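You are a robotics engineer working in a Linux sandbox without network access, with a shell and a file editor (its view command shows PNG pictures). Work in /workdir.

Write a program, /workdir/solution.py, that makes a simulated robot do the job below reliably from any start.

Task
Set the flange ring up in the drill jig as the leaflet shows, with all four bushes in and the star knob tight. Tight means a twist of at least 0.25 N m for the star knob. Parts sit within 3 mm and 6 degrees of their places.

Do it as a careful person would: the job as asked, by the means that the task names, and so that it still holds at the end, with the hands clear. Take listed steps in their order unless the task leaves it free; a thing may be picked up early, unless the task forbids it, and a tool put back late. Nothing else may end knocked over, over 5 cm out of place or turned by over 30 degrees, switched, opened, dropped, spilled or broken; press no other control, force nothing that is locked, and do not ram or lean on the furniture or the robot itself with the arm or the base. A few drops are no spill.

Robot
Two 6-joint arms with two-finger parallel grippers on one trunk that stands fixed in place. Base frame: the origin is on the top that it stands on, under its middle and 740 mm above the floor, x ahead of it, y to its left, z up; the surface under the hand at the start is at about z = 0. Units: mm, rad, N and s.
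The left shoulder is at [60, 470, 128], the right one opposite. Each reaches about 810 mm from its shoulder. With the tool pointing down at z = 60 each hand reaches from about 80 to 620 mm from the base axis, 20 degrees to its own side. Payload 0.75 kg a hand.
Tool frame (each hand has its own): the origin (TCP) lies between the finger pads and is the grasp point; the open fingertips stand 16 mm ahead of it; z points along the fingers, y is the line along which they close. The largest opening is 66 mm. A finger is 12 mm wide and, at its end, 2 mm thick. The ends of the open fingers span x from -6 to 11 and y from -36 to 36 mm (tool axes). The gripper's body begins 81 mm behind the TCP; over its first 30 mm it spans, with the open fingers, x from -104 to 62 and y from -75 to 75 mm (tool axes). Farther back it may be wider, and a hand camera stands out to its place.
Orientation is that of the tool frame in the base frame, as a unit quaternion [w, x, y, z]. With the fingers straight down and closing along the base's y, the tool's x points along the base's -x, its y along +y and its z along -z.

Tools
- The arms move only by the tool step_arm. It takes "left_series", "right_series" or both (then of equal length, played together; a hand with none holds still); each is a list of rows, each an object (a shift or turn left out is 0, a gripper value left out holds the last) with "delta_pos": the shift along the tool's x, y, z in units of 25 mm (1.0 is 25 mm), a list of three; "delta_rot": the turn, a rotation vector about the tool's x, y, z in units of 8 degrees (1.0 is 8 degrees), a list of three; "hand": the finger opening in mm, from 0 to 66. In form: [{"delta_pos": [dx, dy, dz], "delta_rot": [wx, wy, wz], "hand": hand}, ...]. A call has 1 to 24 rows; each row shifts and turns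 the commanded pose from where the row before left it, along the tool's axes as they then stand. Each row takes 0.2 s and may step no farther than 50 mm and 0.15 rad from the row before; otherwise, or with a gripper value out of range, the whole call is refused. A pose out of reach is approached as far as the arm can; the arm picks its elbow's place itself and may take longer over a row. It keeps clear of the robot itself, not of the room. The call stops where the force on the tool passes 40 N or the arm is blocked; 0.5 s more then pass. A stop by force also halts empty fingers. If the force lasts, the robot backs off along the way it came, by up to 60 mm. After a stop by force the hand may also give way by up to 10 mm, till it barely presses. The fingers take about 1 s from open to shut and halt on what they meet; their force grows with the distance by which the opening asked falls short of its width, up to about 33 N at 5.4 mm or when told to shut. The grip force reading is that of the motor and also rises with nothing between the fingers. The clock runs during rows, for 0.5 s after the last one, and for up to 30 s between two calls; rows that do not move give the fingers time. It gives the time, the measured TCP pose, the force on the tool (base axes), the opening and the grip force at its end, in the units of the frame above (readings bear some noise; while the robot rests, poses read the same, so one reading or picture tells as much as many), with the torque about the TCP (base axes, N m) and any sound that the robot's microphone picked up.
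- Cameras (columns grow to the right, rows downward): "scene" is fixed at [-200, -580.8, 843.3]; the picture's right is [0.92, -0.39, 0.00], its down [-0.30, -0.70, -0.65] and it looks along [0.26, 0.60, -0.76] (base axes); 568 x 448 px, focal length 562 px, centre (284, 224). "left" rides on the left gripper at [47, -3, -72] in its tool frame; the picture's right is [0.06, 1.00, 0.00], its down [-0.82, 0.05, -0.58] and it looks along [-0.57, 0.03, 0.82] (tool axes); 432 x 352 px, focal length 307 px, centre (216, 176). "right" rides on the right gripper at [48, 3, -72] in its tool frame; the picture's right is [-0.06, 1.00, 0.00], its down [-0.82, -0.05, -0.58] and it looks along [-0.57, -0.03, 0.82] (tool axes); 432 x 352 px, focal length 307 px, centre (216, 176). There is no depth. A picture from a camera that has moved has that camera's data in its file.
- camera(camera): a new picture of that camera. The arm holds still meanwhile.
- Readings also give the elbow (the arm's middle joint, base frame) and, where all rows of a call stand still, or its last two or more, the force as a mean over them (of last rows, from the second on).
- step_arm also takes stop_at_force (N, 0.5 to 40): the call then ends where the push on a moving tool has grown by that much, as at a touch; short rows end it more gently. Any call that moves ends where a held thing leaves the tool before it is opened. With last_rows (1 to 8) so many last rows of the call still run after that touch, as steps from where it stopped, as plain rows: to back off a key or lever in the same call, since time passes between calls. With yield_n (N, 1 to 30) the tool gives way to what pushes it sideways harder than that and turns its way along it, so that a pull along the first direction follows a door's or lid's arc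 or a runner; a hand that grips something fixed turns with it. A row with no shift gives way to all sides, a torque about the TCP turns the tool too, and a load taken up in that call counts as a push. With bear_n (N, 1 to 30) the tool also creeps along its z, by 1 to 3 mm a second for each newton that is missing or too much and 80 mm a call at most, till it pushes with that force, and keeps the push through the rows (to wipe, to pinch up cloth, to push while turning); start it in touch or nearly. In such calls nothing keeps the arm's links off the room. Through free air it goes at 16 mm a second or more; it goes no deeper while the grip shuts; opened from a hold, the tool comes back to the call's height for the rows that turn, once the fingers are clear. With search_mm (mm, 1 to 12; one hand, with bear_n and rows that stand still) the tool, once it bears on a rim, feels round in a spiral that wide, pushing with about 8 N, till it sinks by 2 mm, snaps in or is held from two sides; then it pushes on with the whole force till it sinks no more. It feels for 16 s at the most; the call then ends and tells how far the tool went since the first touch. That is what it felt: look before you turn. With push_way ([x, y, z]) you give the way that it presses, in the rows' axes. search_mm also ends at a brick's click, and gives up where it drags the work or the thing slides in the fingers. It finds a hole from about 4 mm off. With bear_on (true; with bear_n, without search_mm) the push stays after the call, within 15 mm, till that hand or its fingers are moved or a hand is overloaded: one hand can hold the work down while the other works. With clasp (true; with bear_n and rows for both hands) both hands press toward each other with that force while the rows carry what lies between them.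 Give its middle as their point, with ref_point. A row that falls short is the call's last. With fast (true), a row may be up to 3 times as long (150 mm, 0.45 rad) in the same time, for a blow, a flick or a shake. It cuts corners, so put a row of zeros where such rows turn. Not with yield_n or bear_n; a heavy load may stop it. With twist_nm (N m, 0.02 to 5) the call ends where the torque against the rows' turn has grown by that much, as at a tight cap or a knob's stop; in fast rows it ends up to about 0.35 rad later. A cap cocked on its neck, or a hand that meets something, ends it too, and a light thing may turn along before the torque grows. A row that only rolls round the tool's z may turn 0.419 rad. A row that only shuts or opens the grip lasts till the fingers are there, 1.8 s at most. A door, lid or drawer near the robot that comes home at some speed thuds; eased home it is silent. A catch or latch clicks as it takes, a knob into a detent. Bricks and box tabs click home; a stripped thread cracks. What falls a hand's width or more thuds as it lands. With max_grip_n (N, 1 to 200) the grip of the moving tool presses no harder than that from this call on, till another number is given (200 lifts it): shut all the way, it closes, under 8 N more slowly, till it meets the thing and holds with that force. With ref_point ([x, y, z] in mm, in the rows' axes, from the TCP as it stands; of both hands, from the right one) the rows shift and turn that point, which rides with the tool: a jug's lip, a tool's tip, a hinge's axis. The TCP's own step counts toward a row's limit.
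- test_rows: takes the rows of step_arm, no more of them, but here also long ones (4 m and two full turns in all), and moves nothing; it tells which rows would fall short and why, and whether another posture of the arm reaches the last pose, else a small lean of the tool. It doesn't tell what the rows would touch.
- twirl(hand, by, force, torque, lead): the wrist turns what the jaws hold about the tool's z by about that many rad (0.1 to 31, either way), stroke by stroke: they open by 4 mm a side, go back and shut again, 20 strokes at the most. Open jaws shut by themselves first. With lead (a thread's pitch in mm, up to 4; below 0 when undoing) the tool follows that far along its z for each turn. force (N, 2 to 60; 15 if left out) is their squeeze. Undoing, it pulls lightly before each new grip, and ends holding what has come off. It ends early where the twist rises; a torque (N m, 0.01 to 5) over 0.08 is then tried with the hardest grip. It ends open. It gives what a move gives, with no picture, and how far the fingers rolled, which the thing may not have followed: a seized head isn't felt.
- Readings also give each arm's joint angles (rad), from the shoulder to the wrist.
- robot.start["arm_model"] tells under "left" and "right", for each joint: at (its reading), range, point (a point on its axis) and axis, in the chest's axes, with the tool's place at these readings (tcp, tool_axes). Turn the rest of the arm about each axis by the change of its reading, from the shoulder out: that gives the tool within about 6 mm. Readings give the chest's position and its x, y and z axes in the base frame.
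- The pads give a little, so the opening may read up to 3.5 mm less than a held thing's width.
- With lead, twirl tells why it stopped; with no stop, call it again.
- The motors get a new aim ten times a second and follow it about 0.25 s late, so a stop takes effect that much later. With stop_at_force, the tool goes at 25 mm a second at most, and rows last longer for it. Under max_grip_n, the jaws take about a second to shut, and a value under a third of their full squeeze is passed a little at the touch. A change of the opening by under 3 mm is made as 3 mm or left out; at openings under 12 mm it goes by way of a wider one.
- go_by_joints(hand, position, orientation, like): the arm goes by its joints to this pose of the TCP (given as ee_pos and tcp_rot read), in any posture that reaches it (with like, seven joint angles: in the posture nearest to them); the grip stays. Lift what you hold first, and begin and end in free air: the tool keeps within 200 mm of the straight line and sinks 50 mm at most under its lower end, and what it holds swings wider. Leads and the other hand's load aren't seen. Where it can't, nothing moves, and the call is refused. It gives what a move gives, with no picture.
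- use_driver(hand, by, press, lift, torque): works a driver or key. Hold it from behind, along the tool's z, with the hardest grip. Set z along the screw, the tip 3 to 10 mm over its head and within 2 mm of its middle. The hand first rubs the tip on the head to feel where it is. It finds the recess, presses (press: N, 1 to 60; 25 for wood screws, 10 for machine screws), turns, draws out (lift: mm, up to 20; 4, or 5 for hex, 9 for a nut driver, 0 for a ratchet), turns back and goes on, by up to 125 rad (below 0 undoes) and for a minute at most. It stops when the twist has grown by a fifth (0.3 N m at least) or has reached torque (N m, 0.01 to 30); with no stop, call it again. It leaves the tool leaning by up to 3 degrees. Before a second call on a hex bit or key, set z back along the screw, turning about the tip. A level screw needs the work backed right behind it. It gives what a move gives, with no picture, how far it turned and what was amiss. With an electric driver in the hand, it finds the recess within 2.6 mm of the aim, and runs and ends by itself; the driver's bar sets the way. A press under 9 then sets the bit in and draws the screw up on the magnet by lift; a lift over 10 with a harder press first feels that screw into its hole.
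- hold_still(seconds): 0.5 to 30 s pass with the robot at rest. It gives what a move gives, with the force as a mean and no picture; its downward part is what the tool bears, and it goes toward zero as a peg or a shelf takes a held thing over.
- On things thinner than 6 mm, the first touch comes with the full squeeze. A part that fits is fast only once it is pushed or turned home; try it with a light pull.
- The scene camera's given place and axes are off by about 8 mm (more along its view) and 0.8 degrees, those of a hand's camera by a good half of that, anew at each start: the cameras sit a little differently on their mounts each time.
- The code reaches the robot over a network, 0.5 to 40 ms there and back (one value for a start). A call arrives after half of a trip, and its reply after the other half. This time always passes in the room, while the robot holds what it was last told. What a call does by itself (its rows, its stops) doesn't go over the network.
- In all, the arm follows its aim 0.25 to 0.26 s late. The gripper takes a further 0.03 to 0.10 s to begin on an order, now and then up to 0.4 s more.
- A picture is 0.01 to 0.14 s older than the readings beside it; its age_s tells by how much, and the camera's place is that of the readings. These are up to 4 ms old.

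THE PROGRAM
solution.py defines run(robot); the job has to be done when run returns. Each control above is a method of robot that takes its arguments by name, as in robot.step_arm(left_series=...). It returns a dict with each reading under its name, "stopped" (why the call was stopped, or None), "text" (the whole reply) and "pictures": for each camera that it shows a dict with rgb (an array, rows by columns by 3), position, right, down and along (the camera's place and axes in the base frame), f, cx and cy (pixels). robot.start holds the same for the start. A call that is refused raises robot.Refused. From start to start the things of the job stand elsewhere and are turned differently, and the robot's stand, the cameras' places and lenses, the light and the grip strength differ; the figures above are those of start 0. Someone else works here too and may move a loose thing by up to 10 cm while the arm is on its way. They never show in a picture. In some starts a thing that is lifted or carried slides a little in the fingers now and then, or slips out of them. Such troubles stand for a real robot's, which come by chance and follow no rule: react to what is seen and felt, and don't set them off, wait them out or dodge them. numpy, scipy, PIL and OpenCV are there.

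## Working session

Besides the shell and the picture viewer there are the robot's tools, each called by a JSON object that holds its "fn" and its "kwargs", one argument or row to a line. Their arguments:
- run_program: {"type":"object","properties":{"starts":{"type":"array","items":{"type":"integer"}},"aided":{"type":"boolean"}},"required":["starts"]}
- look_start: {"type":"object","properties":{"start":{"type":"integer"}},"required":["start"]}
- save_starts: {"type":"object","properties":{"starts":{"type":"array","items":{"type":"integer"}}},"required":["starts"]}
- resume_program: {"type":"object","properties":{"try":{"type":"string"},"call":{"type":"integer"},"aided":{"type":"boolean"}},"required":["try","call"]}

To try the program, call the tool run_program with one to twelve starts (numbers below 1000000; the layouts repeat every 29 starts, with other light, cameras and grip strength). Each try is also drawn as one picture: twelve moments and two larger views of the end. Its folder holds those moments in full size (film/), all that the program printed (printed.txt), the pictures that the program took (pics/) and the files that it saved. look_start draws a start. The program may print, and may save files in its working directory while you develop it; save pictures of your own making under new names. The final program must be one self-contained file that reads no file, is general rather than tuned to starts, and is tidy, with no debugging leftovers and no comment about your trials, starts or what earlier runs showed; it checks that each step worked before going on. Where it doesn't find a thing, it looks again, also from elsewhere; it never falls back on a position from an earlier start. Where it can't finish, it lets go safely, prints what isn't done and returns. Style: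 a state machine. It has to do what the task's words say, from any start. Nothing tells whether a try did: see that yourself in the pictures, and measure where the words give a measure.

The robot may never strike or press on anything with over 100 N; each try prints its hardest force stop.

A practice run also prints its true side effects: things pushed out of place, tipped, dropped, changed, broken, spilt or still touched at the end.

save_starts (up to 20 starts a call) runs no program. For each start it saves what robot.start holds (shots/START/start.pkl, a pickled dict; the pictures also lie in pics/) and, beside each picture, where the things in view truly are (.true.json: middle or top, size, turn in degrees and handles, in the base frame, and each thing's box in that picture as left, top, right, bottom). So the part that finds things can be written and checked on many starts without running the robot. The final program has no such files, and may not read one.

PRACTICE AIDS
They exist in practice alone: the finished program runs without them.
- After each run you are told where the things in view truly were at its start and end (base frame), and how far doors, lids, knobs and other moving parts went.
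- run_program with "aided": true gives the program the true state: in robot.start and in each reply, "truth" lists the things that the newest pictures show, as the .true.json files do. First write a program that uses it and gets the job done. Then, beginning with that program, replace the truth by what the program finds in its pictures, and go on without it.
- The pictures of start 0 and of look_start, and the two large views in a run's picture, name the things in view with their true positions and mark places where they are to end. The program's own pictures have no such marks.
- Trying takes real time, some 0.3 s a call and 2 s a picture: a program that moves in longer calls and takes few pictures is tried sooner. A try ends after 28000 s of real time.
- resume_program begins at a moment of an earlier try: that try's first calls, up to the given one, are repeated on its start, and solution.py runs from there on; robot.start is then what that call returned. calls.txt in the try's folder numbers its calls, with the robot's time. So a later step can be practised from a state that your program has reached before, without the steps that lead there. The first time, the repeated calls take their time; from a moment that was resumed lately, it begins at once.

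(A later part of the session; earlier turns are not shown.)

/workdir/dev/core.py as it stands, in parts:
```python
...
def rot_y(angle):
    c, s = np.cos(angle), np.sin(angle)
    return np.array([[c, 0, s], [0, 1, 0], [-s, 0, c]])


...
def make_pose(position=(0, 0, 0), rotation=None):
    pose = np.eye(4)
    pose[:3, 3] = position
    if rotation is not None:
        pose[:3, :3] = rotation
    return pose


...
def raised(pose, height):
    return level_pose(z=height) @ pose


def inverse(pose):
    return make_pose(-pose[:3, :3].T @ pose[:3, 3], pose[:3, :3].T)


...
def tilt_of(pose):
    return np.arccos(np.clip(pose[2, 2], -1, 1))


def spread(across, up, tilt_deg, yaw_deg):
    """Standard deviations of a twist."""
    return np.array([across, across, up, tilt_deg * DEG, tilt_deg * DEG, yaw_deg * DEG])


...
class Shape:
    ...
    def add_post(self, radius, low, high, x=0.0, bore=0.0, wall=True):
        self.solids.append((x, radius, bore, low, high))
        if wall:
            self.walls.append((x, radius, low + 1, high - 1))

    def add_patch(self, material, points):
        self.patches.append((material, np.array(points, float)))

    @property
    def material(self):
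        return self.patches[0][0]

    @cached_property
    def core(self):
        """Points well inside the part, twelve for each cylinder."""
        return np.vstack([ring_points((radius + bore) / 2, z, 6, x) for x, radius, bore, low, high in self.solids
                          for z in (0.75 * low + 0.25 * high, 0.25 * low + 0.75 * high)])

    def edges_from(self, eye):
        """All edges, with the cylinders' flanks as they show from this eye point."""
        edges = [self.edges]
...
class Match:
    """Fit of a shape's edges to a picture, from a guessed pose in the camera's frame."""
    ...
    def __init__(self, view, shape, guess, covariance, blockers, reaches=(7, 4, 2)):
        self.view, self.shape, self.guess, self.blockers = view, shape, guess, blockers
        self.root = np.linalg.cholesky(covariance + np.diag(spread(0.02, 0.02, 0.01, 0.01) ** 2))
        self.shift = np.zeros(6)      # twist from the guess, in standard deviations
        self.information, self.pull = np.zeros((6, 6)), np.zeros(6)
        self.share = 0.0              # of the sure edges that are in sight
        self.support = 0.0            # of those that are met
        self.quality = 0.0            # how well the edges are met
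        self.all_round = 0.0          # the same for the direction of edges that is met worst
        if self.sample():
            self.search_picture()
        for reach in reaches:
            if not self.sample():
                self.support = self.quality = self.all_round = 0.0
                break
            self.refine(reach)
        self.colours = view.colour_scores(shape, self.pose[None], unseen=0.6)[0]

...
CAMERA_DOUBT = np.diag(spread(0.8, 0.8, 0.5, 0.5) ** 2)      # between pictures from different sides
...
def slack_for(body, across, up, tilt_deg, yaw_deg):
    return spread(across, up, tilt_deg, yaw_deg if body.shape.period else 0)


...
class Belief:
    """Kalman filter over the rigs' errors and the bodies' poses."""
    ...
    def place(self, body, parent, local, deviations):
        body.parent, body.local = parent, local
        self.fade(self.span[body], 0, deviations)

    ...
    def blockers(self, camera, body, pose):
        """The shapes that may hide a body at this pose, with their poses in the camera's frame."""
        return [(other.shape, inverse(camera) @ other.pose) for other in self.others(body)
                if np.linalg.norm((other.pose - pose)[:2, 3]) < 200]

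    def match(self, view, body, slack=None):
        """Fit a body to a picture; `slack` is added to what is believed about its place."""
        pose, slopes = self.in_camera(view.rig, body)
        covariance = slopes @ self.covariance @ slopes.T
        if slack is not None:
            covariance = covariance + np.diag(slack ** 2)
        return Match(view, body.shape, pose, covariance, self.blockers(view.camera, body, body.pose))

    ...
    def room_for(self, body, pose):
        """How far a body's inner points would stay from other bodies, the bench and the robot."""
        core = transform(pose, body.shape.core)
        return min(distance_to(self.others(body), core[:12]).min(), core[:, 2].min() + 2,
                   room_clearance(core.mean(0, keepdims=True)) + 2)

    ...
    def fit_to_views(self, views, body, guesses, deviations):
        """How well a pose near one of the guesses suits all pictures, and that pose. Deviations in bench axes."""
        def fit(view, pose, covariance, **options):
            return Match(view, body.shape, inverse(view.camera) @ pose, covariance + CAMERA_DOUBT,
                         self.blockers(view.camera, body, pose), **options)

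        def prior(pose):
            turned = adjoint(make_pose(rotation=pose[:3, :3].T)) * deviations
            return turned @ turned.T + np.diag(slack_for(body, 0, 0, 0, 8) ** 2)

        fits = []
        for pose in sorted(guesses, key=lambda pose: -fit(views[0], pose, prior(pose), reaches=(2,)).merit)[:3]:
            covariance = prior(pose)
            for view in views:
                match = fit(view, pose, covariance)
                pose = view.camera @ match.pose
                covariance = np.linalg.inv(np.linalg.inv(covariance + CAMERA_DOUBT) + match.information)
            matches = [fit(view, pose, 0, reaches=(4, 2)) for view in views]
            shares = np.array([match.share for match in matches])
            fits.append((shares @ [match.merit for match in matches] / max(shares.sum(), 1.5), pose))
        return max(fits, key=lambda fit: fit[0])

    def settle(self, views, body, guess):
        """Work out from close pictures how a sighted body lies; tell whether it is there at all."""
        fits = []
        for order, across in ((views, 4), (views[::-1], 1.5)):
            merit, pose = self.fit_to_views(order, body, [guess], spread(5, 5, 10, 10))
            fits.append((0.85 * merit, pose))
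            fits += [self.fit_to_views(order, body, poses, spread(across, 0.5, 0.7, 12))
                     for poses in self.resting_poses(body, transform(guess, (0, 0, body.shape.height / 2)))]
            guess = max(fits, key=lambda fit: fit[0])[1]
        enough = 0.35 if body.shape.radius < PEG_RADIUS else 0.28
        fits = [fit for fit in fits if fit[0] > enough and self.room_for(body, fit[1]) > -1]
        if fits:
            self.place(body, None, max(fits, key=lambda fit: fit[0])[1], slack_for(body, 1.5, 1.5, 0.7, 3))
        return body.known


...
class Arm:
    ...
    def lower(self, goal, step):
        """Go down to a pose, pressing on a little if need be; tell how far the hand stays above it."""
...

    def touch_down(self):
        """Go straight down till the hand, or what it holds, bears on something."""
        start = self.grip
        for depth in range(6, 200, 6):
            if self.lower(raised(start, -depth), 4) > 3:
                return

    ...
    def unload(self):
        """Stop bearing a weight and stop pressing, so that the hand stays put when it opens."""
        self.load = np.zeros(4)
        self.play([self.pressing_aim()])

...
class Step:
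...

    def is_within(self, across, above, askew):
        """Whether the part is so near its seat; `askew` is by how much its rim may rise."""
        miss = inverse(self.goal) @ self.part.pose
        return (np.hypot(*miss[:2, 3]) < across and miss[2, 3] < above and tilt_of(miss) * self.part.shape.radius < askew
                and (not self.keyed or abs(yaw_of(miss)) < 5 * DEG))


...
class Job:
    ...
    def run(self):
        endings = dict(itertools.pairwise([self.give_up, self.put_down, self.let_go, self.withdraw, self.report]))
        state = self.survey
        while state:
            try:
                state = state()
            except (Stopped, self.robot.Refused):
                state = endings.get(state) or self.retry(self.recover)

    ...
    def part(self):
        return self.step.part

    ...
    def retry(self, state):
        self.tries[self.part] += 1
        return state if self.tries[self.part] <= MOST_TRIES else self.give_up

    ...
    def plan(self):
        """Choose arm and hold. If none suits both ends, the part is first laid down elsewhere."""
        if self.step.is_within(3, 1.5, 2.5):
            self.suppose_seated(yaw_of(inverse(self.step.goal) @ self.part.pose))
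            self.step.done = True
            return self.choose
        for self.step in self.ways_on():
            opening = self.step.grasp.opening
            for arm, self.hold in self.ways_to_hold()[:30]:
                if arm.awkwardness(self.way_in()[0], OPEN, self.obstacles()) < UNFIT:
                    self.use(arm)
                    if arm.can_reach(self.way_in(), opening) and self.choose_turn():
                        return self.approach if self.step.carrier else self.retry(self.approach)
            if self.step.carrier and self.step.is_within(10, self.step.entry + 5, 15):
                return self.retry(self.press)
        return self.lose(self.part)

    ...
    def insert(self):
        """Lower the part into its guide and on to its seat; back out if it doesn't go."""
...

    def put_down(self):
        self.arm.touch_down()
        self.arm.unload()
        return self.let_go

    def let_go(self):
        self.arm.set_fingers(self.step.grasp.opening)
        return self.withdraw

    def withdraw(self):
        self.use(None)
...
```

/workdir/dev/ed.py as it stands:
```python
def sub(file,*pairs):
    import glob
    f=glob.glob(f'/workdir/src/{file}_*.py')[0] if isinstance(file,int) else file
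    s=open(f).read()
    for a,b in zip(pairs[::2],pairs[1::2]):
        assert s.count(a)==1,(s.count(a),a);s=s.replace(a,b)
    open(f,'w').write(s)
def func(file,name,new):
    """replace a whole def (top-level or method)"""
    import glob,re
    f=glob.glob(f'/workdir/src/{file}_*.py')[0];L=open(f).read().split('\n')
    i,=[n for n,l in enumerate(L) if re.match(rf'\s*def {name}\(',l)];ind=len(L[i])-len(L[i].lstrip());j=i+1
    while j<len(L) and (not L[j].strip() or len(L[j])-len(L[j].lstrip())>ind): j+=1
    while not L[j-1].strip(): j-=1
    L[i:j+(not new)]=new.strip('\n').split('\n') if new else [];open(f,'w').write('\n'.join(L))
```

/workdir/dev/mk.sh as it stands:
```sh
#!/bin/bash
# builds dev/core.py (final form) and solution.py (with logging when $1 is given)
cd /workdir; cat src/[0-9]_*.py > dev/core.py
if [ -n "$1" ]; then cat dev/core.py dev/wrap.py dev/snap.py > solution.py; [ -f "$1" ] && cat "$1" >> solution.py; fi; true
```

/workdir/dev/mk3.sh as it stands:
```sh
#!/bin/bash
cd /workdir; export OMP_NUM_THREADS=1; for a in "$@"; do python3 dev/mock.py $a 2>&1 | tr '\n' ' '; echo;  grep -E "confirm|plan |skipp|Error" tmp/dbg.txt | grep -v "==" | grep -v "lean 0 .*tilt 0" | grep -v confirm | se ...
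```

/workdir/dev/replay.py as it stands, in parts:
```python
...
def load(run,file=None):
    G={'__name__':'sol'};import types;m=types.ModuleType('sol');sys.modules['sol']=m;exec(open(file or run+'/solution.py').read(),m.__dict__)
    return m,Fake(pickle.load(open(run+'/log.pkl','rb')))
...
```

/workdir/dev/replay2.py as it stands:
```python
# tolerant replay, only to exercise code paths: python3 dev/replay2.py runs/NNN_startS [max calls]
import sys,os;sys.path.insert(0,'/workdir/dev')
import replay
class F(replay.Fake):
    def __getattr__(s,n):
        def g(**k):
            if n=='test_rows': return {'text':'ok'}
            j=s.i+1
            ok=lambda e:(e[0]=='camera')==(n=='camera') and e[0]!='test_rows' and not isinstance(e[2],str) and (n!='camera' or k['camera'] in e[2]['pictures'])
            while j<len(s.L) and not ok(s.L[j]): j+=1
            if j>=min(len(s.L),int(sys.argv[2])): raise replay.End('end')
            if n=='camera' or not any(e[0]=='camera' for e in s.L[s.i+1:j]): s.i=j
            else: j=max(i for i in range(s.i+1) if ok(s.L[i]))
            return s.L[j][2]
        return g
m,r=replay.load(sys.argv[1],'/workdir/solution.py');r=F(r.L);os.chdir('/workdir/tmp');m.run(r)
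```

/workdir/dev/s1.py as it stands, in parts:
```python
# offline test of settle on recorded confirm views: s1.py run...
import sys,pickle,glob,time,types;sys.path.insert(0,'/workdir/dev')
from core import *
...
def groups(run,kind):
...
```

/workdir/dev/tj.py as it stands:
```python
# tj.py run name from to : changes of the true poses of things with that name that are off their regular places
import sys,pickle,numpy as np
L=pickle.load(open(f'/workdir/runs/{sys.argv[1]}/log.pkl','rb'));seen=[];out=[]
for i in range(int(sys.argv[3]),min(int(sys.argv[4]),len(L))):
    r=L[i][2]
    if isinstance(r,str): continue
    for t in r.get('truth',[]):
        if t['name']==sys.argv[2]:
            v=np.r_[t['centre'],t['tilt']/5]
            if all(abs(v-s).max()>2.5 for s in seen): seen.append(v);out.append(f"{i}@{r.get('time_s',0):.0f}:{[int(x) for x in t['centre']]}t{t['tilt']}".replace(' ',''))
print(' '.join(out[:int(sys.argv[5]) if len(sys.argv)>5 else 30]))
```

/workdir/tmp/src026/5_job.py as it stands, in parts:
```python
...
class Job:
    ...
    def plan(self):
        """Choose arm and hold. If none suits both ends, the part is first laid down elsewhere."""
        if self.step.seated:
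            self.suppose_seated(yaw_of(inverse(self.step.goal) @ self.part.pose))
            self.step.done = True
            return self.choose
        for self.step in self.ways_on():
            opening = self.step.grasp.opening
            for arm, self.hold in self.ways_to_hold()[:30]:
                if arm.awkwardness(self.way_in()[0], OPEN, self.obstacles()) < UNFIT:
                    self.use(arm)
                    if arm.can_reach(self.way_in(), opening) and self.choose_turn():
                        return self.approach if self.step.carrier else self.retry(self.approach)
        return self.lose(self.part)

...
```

```bash
cd /workdir && python3 dev/tj.py 029_start3061 "rest button" 150 213 | tr ' ' '\n' | grep -v "198,-46\|107,173" | tr '\n' ' '; cat dev/s2.py | head -40; python3 - <<'EOF'
import pickle,numpy as np,cv2
L=pickle.load(open('runs/030_start3061/log.pkl','rb'))
out=[]
for i in range(170,285):
    e=L[i]
    if e[0]=='camera' and (i<213 or i>269):
        p=list(e[2]['pictures'].values())[0]
        for t in e[2]['truth']:
            c=np.array(t['centre'])
            if t['name']=='rest button' and (np.hypot(*(c[:2]-(136,-8)))<8 or np.hypot(*(c[:2]-(121,123)))<15):
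                d=c-p['position'];u=d@p['right']/(d@p['along'])*p['f']+p['cx'];v=d@p['down']/(d@p['along'])*p['f']+p['cy']
                im=cv2.getRectSubPix(np.array(p['rgb']),(110,110),(u,v));im=(255*(im/255)**.6).astype(np.uint8);im=cv2.resize(im,(260,260),interpolation=cv2.INTER_CUBIC)
                cv2.putText(im,f"{i} t{t['tilt']}",(3,15),0,.5,(255,255,0));out.append(im)
out=out[:15]
while len(out)%5: out.append(out[0]*0)
cv2.imwrite('tmp/a.png',np.vstack([np.hstack(out[i:i+5]) for i in range(0,len(out),5)])[...,::-1])
EOF
```

```text
150@322:[113,128,25]t115 193@409:[112,129,65]t115 196@414:[142,46,136]t153 197@419:[138,-6,54]t177 199@421:[135,-7,48]t178 201@422:[137,-7,40]t178 204@425:[136,-6,28]t178 # crops of confirm views with the settled outline: s2.py run idx ... 
from s1 import *
import os
def crop(v,shape,pose,half=int(os.environ.get('H',55)),size=int(os.environ.get('S',150))):
    P=inverse(v.camera)@pose;c=v.project(transform(P,(0,0,2)));half=half*max(1,shape.radius/12);k=size/half/2
    im=cv2.warpAffine(np.clip(v.rgb*1.3,0,255).astype(np.uint8),np.array([[k,0,size/2-k*c[0]],[0,k,size/2-k*c[1]]]),(size,size),flags=cv2.INTER_CUBIC)
    eye=inverse(P)[:3,3];e=shape.edges_from(eye);e=e[~shape.hides(e[:,:3],eye,-.4)]
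    for p in (v.project(transform(P,e[:,:3]))-c)*k+size/2: cv2.circle(im,tuple(int(round(x)) for x in p),0,(255,255,0),-1)
    cv2.putText(im,str(v.i),(2,10),0,.35,(255,0,255));return im
T=[];G={}
for a in sys.argv[1:]:
    if '_' in a: run='runs/'+a;continue
    for job,body,views,(pose,),_ in groups(run,'confirm'):
        if views[0].i==int(a):
            p=body.pose if job.belief.settle(views,body,pose) else pose
            T+=[crop(v,body.shape,p) for v in views];break
n=int(os.environ.get('N',9))
while len(T)%n: T.append(T[0]*0)
cv2.imwrite('tmp/a.png',np.vstack([np.hstack(T[i:i+n]) for i in range(0,len(T),n)])[...,::-1])
```

View /workdir/tmp/a.png

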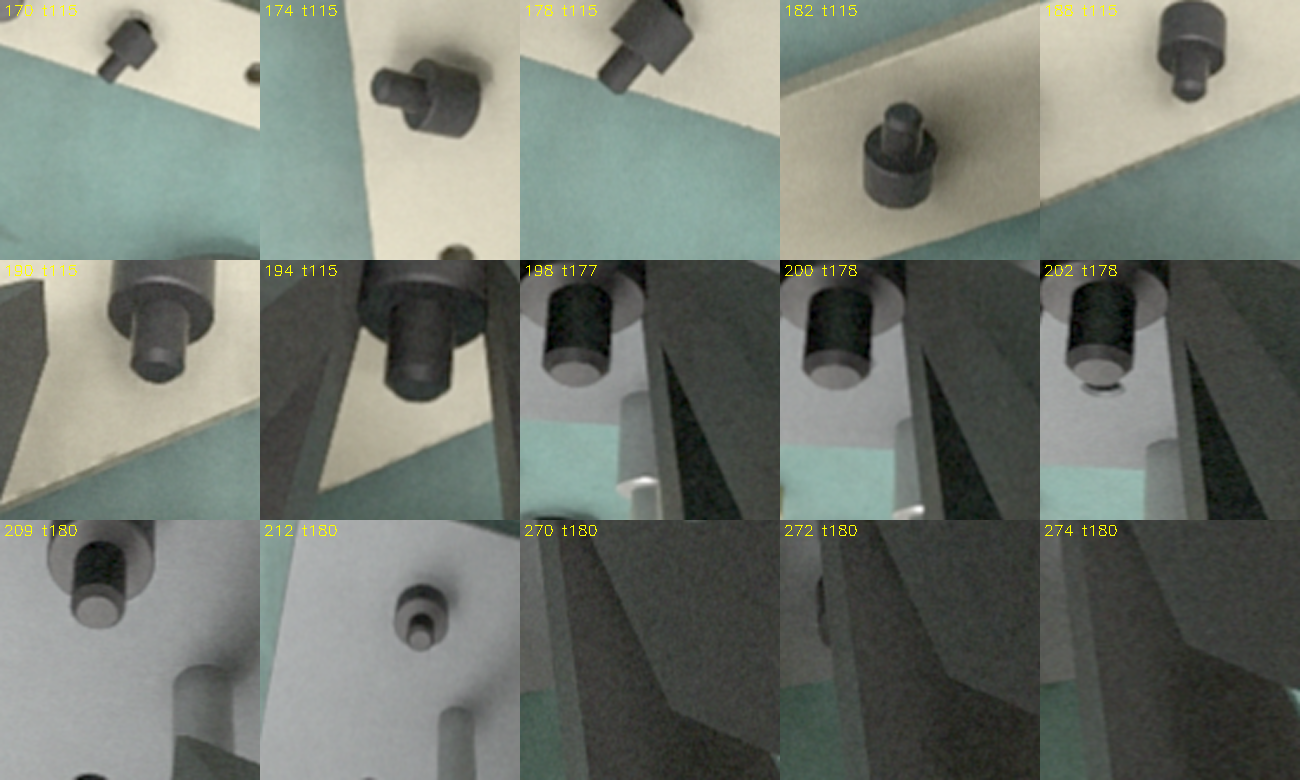

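```bash
cd /workdir && cat > tmp/e.py <<'EOF'
import sys;sys.path.insert(0,'/workdir/dev')
from ed import *
func(5,'press','')
sub(5,'''    def is_within(self, across, above, askew):
        """Whether the part is so near its seat; `askew` is by how much its rim may rise."""
        miss = inverse(self.goal) @ self.part.pose
        return (np.hypot(*miss[:2, 3]) < across and miss[2, 3] < above and tilt_of(miss) * self.part.shape.radius < askew
''','''    @property
    def seated(self):
        miss = inverse(self.goal) @ self.part.pose
        return (np.hypot(*miss[:2, 3]) < 3 and miss[2, 3] < 1.5 and tilt_of(miss) * self.part.shape.radius < 2.5
''','''        if self.step.is_within(3, 1.5, 2.5):
''','''        if self.step.seated:
''','''            if self.step.carrier and self.step.is_within(10, self.step.entry + 5, 15):
                return self.retry(self.press)
''','')
func(4,'touch_down','')
func(5,'put_down','''
    def put_down(self):
        """Lower the held part till it rests on something."""
        start = self.arm.grip
        for depth in range(6, 200, 6):
            if self.arm.lower(raised(start, -depth), 4) > 3:
                break
        self.arm.unload()
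        return self.let_go
''')
EOF
python3 tmp/e.py; dev/mk.sh dev/p_drop.py; cat dev/s1.py dev/s3.sh
```

```text
# offline test of settle on recorded confirm views: s1.py run...
import sys,pickle,glob,time,types;sys.path.insert(0,'/workdir/dev')
from core import *
np.set_printoptions(precision=0,suppress=True,linewidth=200)
def groups(run,kind):
    L=pickle.load(open(run+'/log.pkl','rb'));S=[s for s in pickle.load(open(run+'/snap.pkl','rb')) if s['kind']==kind]
    job=Job(types.SimpleNamespace(start=L[0][2]))
    for g,ss in itertools.groupby(sorted(S,key=lambda s:s['group'][0]),key=lambda s:s['group'][0]):
        ss=list(ss);views=[];T=[]
        for b in job.belief.bodies:
            b.parent=None;b.local=ss[0]['bodies'].get(b.name)
            if b.name==ss[0]['name']: body=b;b.local=None
        for s in ss:
            r=L[s['i']][2];(side,p),=r['pictures'].items();rig=job.arms[side=='right'].rig;rig.bench_tint=s['tint']
            v=View(p,rig,66);v.camera=s['camera'];v.usable=np.unpackbits(s['usable']).reshape(v.usable.shape);v.i=s['i'];v.tint;views.append(v)
            v.truth=[t for t in r['truth'] if t['name']==body.name.rstrip('1234 ') and not any(o.name[:9]==body.name[:9] and np.linalg.norm(o.pose[:3,3]-t['centre'])<13 for o in job.belief.others(body))];T+=v.truth
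        yield job,body,views,ss[0]['group'][1:],T
def show(p,shape): 
    return f"{transform(p,(0,0,(shape.height-shape.depth(0))/2))} t{tilt_of(p)/DEG:.0f} h{np.arctan2(p[1,2],p[0,2])/DEG:.0f}".replace('. ',' ').replace('.]',']').replace('  ',' ')
if __name__=='__main__':
  F=[];f=Belief.fit_to_views
  LO=[]
  def g(*a): r=f(*a);(LO if a[-1][2]>1 else F).append(r);return r
  Belief.fit_to_views=g
  for run in sys.argv[1:]:
    for job,body,views,(pose,),T in groups(run,'confirm'):
        F.clear();LO.clear();t0=time.time();ok=job.belief.settle(views,body,pose);F.append(max(LO,key=lambda f:f[0]))
        t=min(T,key=lambda t:np.linalg.norm(t['centre']-pose[:3,3]),default=None)
        near=t and np.linalg.norm(t['centre'][:2]-pose[:2,3])<25
        B=sorted(F[:-1],key=lambda f:-f[0]);alt=next((b for b in B if b[1][:3,2]@B[0][1][:3,2]<.8),B[-1])
        print(run.split('start')[1],views[0].i,body.name[-8:],len(views),ok,'T',near and f"{np.array(t['centre'],int)} t{t['tilt']}",f'| {B[0][0]:.2f}',f'r{job.belief.room_for(body,B[0][1]):.0f}',ok and f'=t{tilt_of(body.pose)/DEG:.0f}',show(B[0][1],body.shape),f'| alt {alt[0]:.2f} t{tilt_of(alt[1])/DEG:.0f} | loose {F[-1][0]:.2f} t{tilt_of(F[-1][1])/DEG:.0f} {time.time()-t0:.0f}s')
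cd /workdir; export OMP_NUM_THREADS=1
R=$(grep -l "NOTE confirm" runs/02[1-8]_*/dbg.txt | xargs -n1 dirname)
(python3 dev/s1.py $(echo $R | tr ' ' '\n' | awk 'NR%2') > tmp/o3 2>&1 &  python3 dev/s1.py $(echo $R | tr ' ' '\n' | awk 'NR%2==0') > tmp/o4 2>&1; wait); cat tmp/o[34] > tmp/oall
python3 - <<'F'
import re
T=[];F=[]
for l in open('/workdir/tmp/oall'):
    m=re.search(r'\| ([\d.]+) r.*loose ([\d.]+)',l)
    if not m: print(l[:100]);continue
    v=max(float(m[1]),.85*float(m[2]))
    (F if 'T False' in l or 'T None' in l else T).append((v,l.strip()))
print(len(T),len(F))
for v,l in sorted(T)[:10]: print('T %.2f'%v,l[:150])
for v,l in T:
    m=re.search(r'\] t(\d+) \|.*=t(\d+)',l)
    if m and abs(int(m[1])-int(m[2]))>8: print('W %.2f'%v,l[:150])
for v,l in sorted(F)[::-1][:10]: print('F %.2f'%v,l[:150])
F
```

```bash
cd /workdir && export OMP_NUM_THREADS=1; cat > dev/s4.py <<'EOF'
from s1 import *
out=[];F=[];f=Belief.fit_to_views
def g(*a): r=f(*a);F.append((r[0]*(.85 if a[-1][2]>1 else 1),r[1]));return r
Belief.fit_to_views=g
def stats(job,views,body,pose):
    M=[Match(v,body.shape,inverse(v.camera)@pose,CAMERA_DOUBT,job.belief.blockers(v.camera,body,pose),reaches=(4,2)) for v in views]
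    return [(m.share,m.merit,m.quality,m.weights.sum() if hasattr(m,'weights') else 0) for m in M]
for run in sys.argv[2:]:
    for job,body,views,(pose,),T in groups(run,'confirm'):
        t=min(T,key=lambda t:np.linalg.norm(t['centre']-pose[:3,3]),default=None)
        if body.shape.radius>10 or not t or np.linalg.norm(t['centre'][:2]-pose[:2,3])>25: continue
        F.clear();ok=job.belief.settle(views,body,pose)
        B=sorted(F,key=lambda f:-f[0])[:8];best=body.pose if ok else B[0][1];body.local=None
        flip=best@make_pose((0,0,body.shape.height),rot_y(np.pi))
        out.append(dict(run=run,i=views[0].i,name=body.name,ok=ok,t=t,best=(best,stats(job,views,body,best)),flip=(flip,stats(job,views,body,flip)),
            fits=[(m,p,job.belief.room_for(body,p),stats(job,views,body,p)) for m,p in B]))
pickle.dump(out,open(sys.argv[1],'wb'))
EOF
R=$(grep -l "NOTE confirm" runs/02[1-9]_*/dbg.txt | xargs -n1 dirname); time (python3 dev/s4.py tmp/f1.pkl $(echo $R | tr ' ' '\n' | awk 'NR%2') & python3 dev/s4.py tmp/f2.pkl $(echo $R | tr ' ' '\n' | awk 'NR%2==0'); wait)
```

```text
real	4m16.271s
user	7m19.761s
sys	0m2.760s
```

```bash
cd /workdir && cat > tmp/an.py <<'EOF'
import pickle,numpy as np
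D=pickle.load(open('tmp/f1.pkl','rb'))+pickle.load(open('tmp/f2.pkl','rb'))
tl=lambda p:round(np.degrees(np.arccos(np.clip(p[2,2],-1,1))))
gain=lambda S,c=.3:sum(w*(q-c) for s,m,q,w in S)
print(len(D),sum(d['ok'] for d in D))
rows=[]
for d in D:
    if not d['ok']: continue
    a,b=gain(d['best'][1]),gain(d['flip'][1])
    rows.append((b/a,d['run'][5:],d['i'],d['name'][-8:],d['t']['tilt'],tl(d['best'][0]),round(a),round(b)))
for r in sorted(rows)[::-1][:12]: print('%.2f'%r[0],*r[1:])
for name,key in dict(merit=lambda f:f[0],gain=lambda f:gain(f[3]),mw=lambda f:f[0]*sum(s[3] for s in f[3])**.5,mw3=lambda f:f[0]*sum(s[3] for s in f[3])**.3,mw1=lambda f:f[0]*sum(s[3] for s in f[3])).items():
    E=[]
    for d in D:
        F=[f for f in d['fits'] if f[0]>.35 and f[2]>-1]
        if F:
            e=tl(max(F,key=key)[1])-d['t']['tilt']
            if abs(e)>8: E.append((d['run'][-4:],d['i'],d['t']['tilt'],e))
    print(name,E)
EOF
python3 tmp/an.py
```

```text
130 130
1.19 029_start3055 165 button 3 0 0 38 45
1.15 029_start3061 174 button 2 115 69 31 36
1.08 029_start3061 247 button 3 0 0 50 54
1.05 028_start2007 230 button 3 0 0 46 48
1.04 028_start2005 738 button 2 0 0 53 55
1.03 029_start3029 68 button 1 0 0 46 47
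1.02 029_start3041 135 button 2 0 0 51 52
1.02 029_start3029 204 button 3 0 0 46 47
1.01 029_start3031 196 button 2 47 52 38 38
1.01 028_start2005 810 button 3 0 0 55 56
1.01 029_start3029 133 button 2 0 0 45 46
1.01 029_start3073 208 button 3 0 0 58 59
merit [('3061', 174, 115, -46)]
gain [('2005', 738, 0, 179), ('2005', 810, 0, 179), ('3041', 135, 0, 179), ('3055', 73, 0, 179), ('3055', 165, 0, 179), ('3073', 208, 0, 179), ('2007', 230, 0, 179), ('3029', 68, 0, 179), ('3029', 133, 0, 179), ('3029', 204, 0, 179), ('3061', 247, 0, 179)]
mw []
mw3 []
mw1 [('3031', 196, 47, 79)]
```

```bash
cd /workdir && export OMP_NUM_THREADS=1; cat > tmp/e.py <<'EOF'
import sys;sys.path.insert(0,'/workdir/dev')
from ed import *
sub(2,'''        self.share = 0.0              # of the sure edges that are in sight
''','''        self.weights = np.zeros(0)    # of the edge points in sight
        self.share = 0.0              # of the sure edges that are in sight
''')
sub(3,'''        """How well a pose near one of the guesses suits all pictures, and that pose. Deviations in bench axes."""
''','''        """Of the pose near one of the guesses that suits all pictures best: merit, pose and length of edges in sight."""
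''','''            fits.append((shares @ [match.merit for match in matches] / max(shares.sum(), 1.5), pose))
''','''            fits.append((shares @ [match.merit for match in matches] / max(shares.sum(), 1.5), pose,
                         sum(match.weights.sum() for match in matches)))
''','''            merit, pose = self.fit_to_views(order, body, [guess], spread(5, 5, 10, 10))
            fits.append((0.85 * merit, pose))
''','''            merit, *unsupported = self.fit_to_views(order, body, [guess], spread(5, 5, 10, 10))
            fits.append((0.85 * merit, *unsupported))
''','''            self.place(body, None, max(fits, key=lambda fit: fit[0])[1], slack_for(body, 1.5, 1.5, 0.7, 3))
''','''            pose = max(fits, key=lambda fit: fit[0] * fit[2] ** 0.4)[1]
            self.place(body, None, pose, slack_for(body, 1.5, 1.5, 0.7, 3))
''')
EOF
python3 tmp/e.py; dev/mk.sh dev/p_drop.py; python3 dev/s1.py runs/029_start3061 | head -5;  dev/mk3.sh "14 1001" | head -1; python3 dev/replay2.py runs/018_start2009 400 | tail -3
```

```text
3061 82 button 1 3 False T False | 0.17 r3 False [ 106 -300  34] t69 h94 | alt 0.17 t40 | loose 0.18 t102 5s
3061 98 button 1 3 True T [131  80  17] t0 | 0.68 r3 =t0 [130 77 17] t0 h-111 | alt 0.41 t179 | loose 0.68 t1 3s
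3061 174 button 2 3 True T [113 128  25] t115 | 0.47 r3 =t123 [120 123 22] t69 h168 | alt 0.47 t123 | loose 0.49 t67 3s
3061 247 button 3 3 True T [108 175  17] t0 | 0.66 r3 =t1 [107 172 17] t0 h94 | alt 0.43 t179 | loose 0.64 t4 2s
3061 358 nge ring 3 True T [157 -46  40] t8 | 0.28 r8 =t9 [155 -52 47] t0 h-150 | alt 0.15 t20 | loose 0.59 t9 1s
The flange ring is set up and the star knob is tight. calls 1023 pics 238 real 40 time 1638 
replay.End: end

calls 127 pics 29 real 33
```

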